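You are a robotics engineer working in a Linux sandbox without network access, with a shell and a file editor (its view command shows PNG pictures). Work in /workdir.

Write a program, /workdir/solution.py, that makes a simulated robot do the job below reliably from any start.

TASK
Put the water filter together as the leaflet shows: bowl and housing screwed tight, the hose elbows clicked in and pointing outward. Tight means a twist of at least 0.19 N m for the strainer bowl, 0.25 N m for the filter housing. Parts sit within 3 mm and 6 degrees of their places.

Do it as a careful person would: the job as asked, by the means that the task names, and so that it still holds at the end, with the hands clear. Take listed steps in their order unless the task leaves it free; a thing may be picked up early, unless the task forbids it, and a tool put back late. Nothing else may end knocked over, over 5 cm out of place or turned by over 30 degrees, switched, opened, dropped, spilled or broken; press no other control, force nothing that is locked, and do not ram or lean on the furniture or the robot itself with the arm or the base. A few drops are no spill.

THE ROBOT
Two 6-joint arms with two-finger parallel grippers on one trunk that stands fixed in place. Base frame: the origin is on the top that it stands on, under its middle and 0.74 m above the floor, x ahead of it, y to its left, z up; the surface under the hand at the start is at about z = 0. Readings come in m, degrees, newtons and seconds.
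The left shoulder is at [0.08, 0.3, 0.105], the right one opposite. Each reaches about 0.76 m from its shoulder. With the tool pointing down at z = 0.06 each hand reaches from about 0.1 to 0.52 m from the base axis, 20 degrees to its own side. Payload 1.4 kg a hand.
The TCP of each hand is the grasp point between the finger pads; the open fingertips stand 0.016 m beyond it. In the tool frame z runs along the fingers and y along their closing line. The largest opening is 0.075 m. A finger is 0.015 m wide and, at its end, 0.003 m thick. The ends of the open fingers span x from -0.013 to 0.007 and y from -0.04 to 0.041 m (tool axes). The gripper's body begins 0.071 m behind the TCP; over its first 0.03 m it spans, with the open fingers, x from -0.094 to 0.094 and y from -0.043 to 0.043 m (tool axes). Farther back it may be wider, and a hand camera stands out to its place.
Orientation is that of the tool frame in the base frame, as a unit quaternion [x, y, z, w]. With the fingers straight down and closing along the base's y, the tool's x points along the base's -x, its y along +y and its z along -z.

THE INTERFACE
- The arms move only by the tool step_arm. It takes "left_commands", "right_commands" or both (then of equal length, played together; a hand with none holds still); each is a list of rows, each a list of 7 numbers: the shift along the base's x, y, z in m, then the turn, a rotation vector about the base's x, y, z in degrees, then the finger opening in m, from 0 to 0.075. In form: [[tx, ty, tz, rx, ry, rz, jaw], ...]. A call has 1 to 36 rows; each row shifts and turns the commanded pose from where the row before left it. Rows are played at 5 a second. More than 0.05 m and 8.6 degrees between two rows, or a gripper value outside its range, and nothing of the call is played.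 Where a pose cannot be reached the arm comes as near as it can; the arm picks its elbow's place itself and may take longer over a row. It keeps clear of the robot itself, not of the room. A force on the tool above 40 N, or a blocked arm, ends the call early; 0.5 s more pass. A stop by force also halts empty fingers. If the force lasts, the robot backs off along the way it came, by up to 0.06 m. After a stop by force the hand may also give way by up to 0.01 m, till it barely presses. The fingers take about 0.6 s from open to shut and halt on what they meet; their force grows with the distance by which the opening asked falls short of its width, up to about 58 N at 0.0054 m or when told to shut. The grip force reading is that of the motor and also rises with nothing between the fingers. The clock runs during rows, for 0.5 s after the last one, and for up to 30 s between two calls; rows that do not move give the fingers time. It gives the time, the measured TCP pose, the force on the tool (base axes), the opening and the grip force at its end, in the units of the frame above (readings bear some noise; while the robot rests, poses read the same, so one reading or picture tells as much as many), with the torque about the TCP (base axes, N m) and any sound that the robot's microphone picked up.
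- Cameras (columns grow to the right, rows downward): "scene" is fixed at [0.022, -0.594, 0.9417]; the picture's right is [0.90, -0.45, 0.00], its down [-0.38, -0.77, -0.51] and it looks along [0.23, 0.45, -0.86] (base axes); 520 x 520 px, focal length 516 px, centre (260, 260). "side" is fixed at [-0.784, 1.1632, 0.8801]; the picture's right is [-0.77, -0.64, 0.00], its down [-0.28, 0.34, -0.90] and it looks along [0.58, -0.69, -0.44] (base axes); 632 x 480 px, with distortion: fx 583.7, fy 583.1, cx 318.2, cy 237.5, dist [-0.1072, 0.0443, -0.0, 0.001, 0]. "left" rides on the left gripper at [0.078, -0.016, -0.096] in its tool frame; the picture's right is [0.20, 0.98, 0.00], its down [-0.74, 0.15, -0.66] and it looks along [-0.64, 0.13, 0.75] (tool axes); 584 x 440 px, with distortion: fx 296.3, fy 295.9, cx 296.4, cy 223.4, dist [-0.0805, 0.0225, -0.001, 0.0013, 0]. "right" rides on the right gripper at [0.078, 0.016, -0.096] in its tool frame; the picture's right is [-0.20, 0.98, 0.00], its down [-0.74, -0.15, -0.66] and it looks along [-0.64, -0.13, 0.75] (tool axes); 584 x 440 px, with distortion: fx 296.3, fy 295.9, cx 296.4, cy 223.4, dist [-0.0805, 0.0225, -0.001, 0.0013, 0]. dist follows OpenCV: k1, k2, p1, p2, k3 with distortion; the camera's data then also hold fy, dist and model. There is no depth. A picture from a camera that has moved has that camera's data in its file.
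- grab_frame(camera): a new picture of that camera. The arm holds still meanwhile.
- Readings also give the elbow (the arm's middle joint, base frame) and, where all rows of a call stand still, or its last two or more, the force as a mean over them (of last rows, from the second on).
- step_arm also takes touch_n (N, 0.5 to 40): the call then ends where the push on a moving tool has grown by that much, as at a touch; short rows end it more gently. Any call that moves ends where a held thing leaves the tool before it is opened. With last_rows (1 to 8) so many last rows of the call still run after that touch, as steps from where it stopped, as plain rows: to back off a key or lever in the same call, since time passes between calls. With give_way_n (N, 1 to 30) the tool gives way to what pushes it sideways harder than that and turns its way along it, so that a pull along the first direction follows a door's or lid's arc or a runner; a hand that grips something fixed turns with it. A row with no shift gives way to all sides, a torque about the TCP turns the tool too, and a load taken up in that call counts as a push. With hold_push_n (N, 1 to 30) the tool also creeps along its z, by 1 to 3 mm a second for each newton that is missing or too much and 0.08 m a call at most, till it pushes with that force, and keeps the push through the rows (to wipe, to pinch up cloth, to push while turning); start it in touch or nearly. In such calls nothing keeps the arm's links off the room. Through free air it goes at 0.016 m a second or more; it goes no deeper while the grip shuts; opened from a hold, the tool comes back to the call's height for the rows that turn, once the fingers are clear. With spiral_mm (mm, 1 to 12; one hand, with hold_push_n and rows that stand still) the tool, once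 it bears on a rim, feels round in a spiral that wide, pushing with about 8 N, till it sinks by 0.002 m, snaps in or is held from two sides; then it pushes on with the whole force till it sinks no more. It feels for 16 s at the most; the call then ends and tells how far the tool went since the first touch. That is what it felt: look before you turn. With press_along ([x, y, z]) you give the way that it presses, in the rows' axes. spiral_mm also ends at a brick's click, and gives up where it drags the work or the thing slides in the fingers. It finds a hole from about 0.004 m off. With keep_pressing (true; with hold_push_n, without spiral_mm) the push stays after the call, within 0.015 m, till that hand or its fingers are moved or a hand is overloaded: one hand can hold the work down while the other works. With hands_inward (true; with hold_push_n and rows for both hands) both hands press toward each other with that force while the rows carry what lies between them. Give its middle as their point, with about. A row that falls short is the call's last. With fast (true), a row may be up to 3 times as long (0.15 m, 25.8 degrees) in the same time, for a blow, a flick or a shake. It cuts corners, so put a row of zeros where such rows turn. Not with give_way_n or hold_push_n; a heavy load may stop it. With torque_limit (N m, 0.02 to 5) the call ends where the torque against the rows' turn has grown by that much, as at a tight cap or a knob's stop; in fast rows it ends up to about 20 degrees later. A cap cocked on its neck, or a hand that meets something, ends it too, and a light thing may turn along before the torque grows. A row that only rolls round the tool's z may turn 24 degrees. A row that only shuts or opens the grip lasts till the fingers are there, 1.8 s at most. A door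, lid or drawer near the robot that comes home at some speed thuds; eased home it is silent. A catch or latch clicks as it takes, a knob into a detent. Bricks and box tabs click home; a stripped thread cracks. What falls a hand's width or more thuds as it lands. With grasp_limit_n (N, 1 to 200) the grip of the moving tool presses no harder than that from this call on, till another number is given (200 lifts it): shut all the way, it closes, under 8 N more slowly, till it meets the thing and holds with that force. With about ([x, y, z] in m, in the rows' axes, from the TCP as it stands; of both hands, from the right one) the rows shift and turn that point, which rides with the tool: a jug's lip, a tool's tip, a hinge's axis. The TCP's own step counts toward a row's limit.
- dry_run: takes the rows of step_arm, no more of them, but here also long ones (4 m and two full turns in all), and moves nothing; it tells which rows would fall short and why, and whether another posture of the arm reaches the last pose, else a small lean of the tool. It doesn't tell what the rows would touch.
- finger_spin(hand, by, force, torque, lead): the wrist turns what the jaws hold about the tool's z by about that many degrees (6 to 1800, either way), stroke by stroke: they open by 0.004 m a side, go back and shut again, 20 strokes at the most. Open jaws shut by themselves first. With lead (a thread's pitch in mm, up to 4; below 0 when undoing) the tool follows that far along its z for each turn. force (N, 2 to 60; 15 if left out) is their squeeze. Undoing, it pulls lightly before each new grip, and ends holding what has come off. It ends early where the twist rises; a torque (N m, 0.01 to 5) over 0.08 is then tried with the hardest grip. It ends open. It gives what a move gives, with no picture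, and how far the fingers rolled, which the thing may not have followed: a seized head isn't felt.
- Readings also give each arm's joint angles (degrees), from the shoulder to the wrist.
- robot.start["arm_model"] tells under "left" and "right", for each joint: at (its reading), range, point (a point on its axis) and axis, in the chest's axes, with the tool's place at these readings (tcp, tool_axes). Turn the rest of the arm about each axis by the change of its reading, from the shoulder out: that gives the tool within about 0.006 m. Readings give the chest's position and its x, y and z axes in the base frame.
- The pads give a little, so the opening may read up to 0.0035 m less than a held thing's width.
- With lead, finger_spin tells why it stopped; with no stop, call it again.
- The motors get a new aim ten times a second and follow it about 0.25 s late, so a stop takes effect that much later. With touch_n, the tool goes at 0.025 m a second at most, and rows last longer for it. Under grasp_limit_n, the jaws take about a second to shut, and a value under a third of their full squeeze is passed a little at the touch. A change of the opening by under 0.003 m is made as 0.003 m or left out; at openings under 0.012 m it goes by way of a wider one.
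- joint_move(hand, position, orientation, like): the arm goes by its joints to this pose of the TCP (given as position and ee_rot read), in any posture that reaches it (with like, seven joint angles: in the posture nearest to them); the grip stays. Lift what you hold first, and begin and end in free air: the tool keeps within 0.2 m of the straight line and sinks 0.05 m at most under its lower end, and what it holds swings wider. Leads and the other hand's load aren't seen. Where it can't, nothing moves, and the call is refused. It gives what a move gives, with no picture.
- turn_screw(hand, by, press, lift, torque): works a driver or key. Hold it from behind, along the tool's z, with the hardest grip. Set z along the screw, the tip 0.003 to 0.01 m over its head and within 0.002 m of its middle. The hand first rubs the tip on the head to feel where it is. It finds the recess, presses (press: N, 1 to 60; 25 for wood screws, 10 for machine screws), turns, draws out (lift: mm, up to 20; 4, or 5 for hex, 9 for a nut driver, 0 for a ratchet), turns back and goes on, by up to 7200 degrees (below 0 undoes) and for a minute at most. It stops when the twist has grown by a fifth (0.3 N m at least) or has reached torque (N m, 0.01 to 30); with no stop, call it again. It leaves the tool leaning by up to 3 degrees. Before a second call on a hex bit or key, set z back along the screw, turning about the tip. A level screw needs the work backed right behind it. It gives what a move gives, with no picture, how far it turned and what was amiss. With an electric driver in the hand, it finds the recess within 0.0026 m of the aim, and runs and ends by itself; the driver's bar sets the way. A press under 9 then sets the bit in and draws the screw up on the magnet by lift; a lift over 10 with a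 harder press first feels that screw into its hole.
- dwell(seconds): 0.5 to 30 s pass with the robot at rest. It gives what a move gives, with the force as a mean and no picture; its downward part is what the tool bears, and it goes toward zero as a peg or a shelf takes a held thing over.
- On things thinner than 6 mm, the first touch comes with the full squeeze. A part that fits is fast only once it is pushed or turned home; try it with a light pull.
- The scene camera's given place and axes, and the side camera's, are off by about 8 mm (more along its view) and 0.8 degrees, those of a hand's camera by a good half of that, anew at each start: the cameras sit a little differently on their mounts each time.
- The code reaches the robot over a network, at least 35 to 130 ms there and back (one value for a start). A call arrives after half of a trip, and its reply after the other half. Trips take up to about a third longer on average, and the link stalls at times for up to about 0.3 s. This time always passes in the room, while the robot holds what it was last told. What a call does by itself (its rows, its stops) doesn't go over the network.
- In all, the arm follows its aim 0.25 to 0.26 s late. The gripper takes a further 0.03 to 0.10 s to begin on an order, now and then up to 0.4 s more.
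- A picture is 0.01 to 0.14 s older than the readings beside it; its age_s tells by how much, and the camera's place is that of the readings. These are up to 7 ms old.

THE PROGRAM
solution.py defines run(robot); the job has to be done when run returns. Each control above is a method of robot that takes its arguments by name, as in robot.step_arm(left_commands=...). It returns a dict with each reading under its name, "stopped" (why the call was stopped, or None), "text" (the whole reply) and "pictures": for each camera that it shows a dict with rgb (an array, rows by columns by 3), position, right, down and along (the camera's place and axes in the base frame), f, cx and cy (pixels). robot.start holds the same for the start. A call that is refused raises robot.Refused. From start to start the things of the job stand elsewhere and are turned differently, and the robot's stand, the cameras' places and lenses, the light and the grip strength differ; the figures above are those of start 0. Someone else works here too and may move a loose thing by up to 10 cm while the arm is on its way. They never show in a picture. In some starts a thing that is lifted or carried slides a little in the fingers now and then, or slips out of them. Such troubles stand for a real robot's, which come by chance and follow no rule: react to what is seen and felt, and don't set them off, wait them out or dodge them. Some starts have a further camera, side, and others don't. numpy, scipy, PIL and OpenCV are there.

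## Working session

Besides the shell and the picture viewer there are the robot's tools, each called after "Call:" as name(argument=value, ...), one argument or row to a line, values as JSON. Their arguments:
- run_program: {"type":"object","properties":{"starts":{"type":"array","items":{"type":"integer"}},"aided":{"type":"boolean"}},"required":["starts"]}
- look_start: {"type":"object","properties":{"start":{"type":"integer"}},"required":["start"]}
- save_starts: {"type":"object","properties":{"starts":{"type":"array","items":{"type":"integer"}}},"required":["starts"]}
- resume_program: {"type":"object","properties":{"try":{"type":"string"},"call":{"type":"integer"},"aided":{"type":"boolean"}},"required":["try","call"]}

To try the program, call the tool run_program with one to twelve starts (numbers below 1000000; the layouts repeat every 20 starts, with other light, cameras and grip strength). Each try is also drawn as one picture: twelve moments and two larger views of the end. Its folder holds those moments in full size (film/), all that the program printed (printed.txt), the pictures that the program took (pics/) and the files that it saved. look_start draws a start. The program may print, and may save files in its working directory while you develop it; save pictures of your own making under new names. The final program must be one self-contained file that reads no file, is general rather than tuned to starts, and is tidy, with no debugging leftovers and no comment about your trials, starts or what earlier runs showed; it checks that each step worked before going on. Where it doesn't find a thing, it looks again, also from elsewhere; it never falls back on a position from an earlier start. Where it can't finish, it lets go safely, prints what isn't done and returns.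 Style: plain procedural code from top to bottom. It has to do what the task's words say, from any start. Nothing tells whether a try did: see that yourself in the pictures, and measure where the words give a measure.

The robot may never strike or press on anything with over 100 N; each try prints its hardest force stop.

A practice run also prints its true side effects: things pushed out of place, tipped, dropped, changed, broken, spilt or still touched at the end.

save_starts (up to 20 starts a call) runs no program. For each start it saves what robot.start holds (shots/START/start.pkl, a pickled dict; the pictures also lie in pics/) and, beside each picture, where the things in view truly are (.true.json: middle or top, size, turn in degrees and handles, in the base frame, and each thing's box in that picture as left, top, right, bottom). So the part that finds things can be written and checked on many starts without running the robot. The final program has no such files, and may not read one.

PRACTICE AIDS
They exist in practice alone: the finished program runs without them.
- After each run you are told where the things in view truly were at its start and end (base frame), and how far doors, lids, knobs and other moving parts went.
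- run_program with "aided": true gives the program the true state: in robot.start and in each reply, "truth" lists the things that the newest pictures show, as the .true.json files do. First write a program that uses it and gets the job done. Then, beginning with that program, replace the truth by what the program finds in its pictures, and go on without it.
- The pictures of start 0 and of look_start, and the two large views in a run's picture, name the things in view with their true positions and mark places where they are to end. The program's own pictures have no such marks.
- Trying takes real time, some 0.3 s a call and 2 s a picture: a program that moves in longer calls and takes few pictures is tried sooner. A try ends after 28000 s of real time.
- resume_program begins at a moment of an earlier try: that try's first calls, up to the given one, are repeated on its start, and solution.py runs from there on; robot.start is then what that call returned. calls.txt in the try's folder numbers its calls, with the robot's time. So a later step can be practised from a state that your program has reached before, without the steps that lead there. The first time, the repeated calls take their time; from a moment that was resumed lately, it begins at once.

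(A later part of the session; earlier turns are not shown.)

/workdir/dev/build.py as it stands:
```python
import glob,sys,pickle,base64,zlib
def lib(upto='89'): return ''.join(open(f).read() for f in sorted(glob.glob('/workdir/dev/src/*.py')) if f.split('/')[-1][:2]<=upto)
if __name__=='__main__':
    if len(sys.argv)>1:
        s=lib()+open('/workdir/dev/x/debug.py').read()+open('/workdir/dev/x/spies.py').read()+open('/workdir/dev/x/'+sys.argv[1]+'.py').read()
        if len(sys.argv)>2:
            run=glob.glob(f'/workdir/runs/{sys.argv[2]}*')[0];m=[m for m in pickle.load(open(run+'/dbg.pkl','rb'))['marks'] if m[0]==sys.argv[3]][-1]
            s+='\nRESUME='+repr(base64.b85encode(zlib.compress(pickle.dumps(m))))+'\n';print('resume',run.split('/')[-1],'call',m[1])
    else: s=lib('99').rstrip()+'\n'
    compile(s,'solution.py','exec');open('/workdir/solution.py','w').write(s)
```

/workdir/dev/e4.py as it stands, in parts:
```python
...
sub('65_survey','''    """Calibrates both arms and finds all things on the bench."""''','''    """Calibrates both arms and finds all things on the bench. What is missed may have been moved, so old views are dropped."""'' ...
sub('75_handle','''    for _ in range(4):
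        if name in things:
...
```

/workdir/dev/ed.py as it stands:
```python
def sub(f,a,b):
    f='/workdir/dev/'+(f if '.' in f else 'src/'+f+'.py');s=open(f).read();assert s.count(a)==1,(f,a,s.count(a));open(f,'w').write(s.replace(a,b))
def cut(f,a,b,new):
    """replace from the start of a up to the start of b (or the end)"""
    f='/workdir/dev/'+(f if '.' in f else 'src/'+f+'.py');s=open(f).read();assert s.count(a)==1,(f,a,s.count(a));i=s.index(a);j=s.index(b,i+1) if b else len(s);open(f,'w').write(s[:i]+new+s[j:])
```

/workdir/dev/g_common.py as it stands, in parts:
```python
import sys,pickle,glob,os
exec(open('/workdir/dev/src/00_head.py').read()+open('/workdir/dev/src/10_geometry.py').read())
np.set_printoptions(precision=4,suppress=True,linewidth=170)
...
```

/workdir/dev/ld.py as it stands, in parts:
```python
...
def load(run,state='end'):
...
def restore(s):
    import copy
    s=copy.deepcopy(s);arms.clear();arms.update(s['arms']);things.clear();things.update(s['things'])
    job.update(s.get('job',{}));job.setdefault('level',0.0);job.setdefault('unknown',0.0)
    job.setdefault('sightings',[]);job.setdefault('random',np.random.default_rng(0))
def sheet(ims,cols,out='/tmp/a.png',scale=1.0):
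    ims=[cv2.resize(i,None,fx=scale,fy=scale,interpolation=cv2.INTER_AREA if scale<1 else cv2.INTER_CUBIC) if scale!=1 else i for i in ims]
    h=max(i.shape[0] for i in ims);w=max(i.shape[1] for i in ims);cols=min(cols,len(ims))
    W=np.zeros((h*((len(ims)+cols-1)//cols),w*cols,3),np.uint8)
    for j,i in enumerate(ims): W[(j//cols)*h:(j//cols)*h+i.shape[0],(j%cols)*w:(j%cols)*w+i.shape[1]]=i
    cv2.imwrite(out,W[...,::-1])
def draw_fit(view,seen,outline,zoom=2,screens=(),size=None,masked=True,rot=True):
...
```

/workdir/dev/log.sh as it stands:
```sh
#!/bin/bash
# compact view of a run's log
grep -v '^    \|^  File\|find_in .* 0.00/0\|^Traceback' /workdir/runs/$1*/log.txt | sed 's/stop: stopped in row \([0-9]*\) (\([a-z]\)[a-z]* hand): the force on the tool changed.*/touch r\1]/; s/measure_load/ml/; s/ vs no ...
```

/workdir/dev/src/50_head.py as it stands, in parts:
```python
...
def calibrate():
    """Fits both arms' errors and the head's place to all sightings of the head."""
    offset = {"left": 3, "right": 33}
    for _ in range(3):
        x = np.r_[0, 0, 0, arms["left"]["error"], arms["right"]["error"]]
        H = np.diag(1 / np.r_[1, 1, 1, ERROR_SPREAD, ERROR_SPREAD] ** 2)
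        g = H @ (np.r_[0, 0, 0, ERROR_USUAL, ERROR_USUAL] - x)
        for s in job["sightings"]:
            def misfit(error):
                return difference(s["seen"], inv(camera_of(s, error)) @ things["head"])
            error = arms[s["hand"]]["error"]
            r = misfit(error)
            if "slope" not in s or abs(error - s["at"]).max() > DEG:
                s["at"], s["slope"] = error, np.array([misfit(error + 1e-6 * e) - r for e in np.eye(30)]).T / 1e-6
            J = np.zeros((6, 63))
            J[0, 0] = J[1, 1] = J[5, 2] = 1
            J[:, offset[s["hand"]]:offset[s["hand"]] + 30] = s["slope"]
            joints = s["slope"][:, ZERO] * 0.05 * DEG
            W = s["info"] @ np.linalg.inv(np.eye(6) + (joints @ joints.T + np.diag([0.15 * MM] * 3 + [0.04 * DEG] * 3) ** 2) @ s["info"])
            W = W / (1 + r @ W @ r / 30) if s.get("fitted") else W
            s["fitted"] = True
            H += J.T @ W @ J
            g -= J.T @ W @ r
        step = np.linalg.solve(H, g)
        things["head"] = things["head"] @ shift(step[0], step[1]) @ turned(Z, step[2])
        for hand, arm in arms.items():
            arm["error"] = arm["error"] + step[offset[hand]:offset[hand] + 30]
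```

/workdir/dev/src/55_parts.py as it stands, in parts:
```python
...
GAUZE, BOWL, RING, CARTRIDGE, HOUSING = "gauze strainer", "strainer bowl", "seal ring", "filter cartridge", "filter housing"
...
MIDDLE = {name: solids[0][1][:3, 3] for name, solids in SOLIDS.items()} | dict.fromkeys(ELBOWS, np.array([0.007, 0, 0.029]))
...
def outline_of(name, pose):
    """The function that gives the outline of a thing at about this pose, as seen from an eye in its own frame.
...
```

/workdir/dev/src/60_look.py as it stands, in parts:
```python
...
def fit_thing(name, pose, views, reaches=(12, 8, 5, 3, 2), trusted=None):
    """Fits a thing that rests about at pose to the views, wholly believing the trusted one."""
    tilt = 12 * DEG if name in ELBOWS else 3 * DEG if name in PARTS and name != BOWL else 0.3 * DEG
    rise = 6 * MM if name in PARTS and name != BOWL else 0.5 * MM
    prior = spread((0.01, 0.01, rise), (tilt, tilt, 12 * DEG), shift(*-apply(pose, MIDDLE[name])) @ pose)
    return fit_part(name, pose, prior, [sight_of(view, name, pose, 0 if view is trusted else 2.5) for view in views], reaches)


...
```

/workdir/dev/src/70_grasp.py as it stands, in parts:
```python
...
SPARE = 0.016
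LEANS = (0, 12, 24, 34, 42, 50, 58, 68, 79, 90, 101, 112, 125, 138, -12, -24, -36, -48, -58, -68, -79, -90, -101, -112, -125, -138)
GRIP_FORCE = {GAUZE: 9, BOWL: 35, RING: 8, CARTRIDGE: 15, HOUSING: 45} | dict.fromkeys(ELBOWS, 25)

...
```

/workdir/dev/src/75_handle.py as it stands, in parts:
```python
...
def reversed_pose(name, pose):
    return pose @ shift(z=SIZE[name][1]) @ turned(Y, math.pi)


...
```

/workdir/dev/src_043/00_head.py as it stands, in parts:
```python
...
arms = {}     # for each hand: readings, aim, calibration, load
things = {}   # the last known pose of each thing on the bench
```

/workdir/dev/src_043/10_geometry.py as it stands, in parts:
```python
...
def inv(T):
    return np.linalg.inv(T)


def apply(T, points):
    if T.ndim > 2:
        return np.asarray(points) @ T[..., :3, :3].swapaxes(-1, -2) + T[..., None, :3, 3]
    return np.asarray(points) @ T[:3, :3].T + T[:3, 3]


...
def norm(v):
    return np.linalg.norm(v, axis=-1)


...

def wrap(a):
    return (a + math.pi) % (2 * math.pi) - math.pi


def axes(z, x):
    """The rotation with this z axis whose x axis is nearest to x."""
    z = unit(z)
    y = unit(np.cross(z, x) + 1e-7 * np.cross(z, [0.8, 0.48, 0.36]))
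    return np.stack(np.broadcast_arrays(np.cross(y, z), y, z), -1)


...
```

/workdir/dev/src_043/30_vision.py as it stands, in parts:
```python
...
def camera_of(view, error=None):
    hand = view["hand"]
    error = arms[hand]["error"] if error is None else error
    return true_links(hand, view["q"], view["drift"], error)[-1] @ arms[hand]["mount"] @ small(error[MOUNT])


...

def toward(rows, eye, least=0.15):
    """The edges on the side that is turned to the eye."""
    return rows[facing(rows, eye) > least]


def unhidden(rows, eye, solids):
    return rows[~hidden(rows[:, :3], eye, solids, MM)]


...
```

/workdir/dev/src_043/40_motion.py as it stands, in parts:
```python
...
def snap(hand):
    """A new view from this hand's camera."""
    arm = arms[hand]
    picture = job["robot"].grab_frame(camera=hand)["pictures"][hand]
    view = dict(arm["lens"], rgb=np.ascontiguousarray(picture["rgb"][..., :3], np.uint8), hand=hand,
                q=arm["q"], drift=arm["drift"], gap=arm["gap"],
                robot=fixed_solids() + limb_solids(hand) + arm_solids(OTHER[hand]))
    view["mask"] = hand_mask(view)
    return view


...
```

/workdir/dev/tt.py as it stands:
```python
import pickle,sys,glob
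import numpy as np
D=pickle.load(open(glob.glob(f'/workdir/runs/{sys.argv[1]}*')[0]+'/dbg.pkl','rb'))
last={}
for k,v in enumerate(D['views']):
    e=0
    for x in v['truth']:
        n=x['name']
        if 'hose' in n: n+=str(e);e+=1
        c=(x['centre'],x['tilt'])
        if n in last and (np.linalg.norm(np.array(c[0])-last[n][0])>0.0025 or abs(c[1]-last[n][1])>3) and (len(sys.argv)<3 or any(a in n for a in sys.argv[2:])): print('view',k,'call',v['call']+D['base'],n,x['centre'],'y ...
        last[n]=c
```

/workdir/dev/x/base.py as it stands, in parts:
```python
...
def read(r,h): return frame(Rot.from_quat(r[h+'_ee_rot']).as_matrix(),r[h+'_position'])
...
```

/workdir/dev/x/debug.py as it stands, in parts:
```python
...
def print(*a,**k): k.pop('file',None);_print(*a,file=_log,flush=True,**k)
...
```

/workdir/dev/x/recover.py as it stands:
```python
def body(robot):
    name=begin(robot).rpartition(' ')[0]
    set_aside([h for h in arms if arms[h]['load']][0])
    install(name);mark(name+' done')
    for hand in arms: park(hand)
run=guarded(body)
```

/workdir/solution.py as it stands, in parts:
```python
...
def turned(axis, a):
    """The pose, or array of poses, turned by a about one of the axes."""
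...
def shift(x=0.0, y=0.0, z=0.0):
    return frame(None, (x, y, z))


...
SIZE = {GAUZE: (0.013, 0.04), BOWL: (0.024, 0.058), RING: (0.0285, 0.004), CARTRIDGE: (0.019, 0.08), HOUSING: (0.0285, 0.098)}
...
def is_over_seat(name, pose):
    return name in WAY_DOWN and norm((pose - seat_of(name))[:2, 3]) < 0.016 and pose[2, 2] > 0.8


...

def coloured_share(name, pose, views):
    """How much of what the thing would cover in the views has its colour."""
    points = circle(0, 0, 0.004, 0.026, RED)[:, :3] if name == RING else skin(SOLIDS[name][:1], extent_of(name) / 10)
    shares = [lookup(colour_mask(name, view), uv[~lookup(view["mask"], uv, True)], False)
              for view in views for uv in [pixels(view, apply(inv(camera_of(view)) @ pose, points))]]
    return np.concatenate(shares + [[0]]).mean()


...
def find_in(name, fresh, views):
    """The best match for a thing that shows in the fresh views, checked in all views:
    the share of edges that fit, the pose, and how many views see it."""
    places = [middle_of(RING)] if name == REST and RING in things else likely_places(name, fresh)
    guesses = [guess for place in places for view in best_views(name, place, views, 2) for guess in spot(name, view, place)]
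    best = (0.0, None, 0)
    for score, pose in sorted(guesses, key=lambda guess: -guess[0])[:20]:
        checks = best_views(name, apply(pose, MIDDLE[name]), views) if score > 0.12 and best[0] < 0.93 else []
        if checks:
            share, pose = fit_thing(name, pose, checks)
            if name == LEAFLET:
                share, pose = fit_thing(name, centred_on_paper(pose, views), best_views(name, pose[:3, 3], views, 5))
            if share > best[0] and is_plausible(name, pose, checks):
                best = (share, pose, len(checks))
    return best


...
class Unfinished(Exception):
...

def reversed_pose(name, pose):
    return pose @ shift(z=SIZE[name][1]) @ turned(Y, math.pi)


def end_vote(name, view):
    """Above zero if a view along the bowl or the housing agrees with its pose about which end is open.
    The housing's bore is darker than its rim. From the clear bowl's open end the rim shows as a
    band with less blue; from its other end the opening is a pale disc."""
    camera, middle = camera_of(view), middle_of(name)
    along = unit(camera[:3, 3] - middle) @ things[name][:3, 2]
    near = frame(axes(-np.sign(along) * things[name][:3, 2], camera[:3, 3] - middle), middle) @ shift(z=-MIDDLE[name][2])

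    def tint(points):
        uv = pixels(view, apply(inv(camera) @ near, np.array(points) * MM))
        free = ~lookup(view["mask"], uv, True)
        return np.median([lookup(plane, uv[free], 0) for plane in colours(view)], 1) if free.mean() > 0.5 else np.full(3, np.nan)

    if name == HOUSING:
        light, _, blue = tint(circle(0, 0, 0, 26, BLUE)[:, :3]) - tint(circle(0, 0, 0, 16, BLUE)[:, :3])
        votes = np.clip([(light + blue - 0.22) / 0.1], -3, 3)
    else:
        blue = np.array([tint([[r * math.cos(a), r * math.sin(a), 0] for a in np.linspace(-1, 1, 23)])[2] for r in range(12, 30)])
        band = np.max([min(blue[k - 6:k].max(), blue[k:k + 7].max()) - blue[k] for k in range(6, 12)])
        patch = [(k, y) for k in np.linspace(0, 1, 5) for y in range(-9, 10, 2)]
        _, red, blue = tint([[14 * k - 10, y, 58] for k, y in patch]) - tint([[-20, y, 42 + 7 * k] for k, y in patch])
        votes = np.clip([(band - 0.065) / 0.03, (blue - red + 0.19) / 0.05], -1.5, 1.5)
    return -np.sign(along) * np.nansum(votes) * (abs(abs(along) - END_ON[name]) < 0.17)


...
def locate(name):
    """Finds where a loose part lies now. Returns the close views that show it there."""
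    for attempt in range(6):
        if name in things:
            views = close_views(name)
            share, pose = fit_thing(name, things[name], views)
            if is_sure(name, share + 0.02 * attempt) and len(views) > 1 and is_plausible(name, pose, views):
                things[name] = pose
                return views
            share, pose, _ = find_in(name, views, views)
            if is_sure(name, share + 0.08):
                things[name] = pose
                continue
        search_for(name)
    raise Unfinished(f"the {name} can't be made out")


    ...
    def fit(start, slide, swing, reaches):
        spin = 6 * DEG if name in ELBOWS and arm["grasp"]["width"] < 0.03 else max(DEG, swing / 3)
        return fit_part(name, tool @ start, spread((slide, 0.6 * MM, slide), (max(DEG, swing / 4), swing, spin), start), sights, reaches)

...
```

Call:
resume_program(
  try="043_start32",
  call=191,
  aided=true,
)

```text
start 32: the program ran to its end; ended at 1297 s after 291 calls; force stops 0; side effects: none; picture: runs/044_start32/film.png
truly, at the start (base frame, m): gauze strainer middle [0.447, 0.013, 0.02], turned 1.0 degrees; seal ring middle [0.378, -0.269, 0.02], turned 108.0 degrees; filter cartridge middle [0.254, -0.158, 0.04], turned 178.0 degrees; strainer bowl middle [0.309, 0.415, 0.024], turned 168.0 degrees; filter housing middle [0.538, -0.359, 0.029], turned -60.0 degrees; hose elbow middle [0.185, 0.187, 0.008], turned 148.0 degrees; hose elbow middle [0.525, 0.391, 0.008], turned -107.0 degrees; seal rest middle [0.378, -0.269, 0.009], turned -72.0 degrees; elbow block middle [0.425, 0.29, 0.013], turned -90.0 degrees; filter leaflet middle [0.648, -0.035, 0.133], turned -84.0 degrees
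truly, at the end (base frame, m):
```

```bash
cd /workdir/dev && ./log.sh 044 200; python3 tt.py 044 bowl; python3 build.py recover 043_start31 'orange elbow dropped'
```

```text
 find_in bowl 0.49/1
 find_in bowl 0.57/3
 search_for bowl [273.8 393. 29.2]
 set_aside done
 plan_for bowl left merit 0.90 lean -12 w48
 close_on True gap 46.9 force 32.9
 ml True [9, 10, 11] [-0.8 0.4 1.7] [0.6 0.9 0. ]
 [ 233 touch r3]
 [ 234 touch r3]
 [ 235 touch r4]
 bring_down False at [ 1.2 2. 55.6]
 ml True [12, 13, 14] [0.5 0.1 1.6] [ 0.3 -1.8 0. ]
 [ 246 touch r5]
 [ 247 touch r3]
 [ 248 touch r3]
 bring_down False at [ 0.3 0.5 54.3]
 ml True [15, 16, 17] [0.5 0.1 1.4] [ 0.1 -1.8 -0. ]
 [ 259 touch r4]
 [ 260 touch r4]
 [ 261 touch r4]
 bring_down False at [ 1.4 0.5 56.1]
 [ 270 touch r9]
 set_aside done
 find_on_head gauze [-0.1 -0.3 -0.3] [-0.1 -0.3 -0. ]
 plan_for bowl left merit 0.18 lean 125 w48 RELAY to [ 0.18 -0.06 0.02] z[-0.9 -0.5 0. ]
 close_on True gap 47.3 force 33.6
 [ 316 touch r10]
 plan_for bowl right merit 0.76 lean 42 w48
 close_on True gap 46.9 force 33.8
 ml True [30, 31, 32] [ 1. 0.2 -2.4] [0.3 0.2 0. ]
 ml True [33, 34, 35] [ 1.3 0.4 -2.5] [ 0.5 -0.2 0. ]
 ml True [36, 37, 38] [ 0.7 0.5 -2.3] [0.7 0.2 0. ]
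 sink [][-0.6 -0.4 8.6]
 bring_down True at [-0.6 -0.4 8.6]
 find_on_head bowl [ 0.2 -0.5 7.2] [-0.3 0. -0. ]
 plan_strokes left 26 lean 16.0
 150:0.03 150:0.02 150:-0.03 150:0.00 150:-0.04 150:-0.03 12:-0.09 24:-0.09 150:0.37 24:0.19 24:0.18 24:0.19 24:0.29 24:0.32 24:0.43 24:0.62 find_on_head bowl [-0.2 -0.2 0.3] [ 0.3 0.6 -0. ]
== mark bowl done call 481 view 43
view 18 call 278 strainer bowl [0.35, 0.05, 0.126] yaw 114.0 tilt 179
resume 043_start31 call 855
```

```bash
cd /workdir/dev && cat > t67.py <<'E'
from ld import *
ims=[]
for r in sorted(glob.glob('/workdir/runs/*')):
    if r.split('/')[-1]<'020' or not os.path.exists(r+'/dbg.pkl'): continue
    D=pickle.load(open(r+'/dbg.pkl','rb'));ks=[]
    for k,v in enumerate(D['views']):
        t=[t for t in v['truth'] if 'bowl' in t['name']];th=v['state']['things']
        if t and (t[0]['tilt']<5 or t[0]['tilt']>175) and t[0]['centre'][2]<0.035 and BOWL in th and abs(th[BOWL][2,2])>0.9 and norm(apply(th[BOWL],MIDDLE[BOWL])-t[0]['centre'])<0.02 and not any(a['load'] for a in v['state']['arms'].values()): ks.append((k,t[0]['tilt']))
    if not ks: continue
    try: D,V=load(r)
    except Exception: continue
    out=r.split('/')[-1]
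    for k,tilt in ks[:8]:
        v=V[k];restore(v['state']);P=things[BOWL]
        if P[2,2]<0: P=reversed_pose(BOWL,P)
        a=fit_thing(BOWL,P,[v])[0];b=fit_thing(BOWL,reversed_pose(BOWL,P),[v])[0]
        if a>0.2: out+=f' {k}:t{tilt} {a:.2f}/{b:.2f}';ims.append(draw_fit(v,inv(camera_of(v))@P,outline_of(BOWL,P),2,size=(260,260)))
    print(out)
sheet(ims[:36],6)
E
python3 t67.py
```

```text
Traceback (most recent call last):
  File "/workdir/dev/t67.py", line 19, in <module>
    sheet(ims[:36],6)
    ~~~~~^^^^^^^^^^^^
  File "/workdir/dev/ld.py", line 26, in sheet
    h=max(i.shape[0] for i in ims);w=max(i.shape[1] for i in ims);cols=min(cols,len(ims))
ValueError: max() iterable argument is empty
```

Call:
resume_program(
  try="043_start31",
  call=855,
  aided=true,
)

```text
start 31: the program ran to its end; ended at 2539 s after 142 calls; force stops 1, the hardest at 43 N; side effects: none; picture: runs/045_start31/film.png
truly, at the start (base frame, m): gauze strainer middle [0.443, -0.128, 0.02], turned -165.0 degrees; seal ring middle [0.318, -0.346, 0.02], turned 109.0 degrees; filter cartridge middle [0.453, -0.53, 0.04], turned 110.0 degrees; strainer bowl middle [0.143, -0.073, 0.024], turned 121.0 degrees; filter housing middle [0.427, -0.319, 0.029], turned -115.0 degrees; hose elbow middle [0.164, 0.122, 0.008], turned -97.0 degrees; hose elbow middle [0.449, 0.027, 0.008], turned -105.0 degrees; elbow block middle [0.375, 0.19, 0.013], turned -90.0 degrees; seal rest middle [0.318, -0.346, 0.009], turned -71.0 degrees; filter leaflet middle [0.618, -0.201, 0.133], turned -89.0 degrees
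truly, at the end (base frame, m): gauze strainer middle [0.3, -0.052, 0.074], turned 159.0 degrees; seal ring middle [0.3, -0.145, 0.044], turned -135.0 degrees; filter cartridge middle [0.299, -0.145, 0.098], turned 176.0 degrees; strainer bowl middle [0.002, -0.166, 0.024], turned 65.0 degrees; filter housing middle [0.3, -0.145, 0.095], turned -98.0 degrees; hose elbow middle [0.3, 0.038, 0.047], turned -90.0 degrees; hose elbow middle [0.3, -0.238, 0.047], turned -90.0 degrees; seal rest middle [0.318, -0.346, 0.009], turned -71.0 degrees; elbow block middle [0.375, 0.19, 0.013], turned -90.0 degrees; filter leaflet middle [0.618, -0.201, 0.133], turned -89.0 degrees
```

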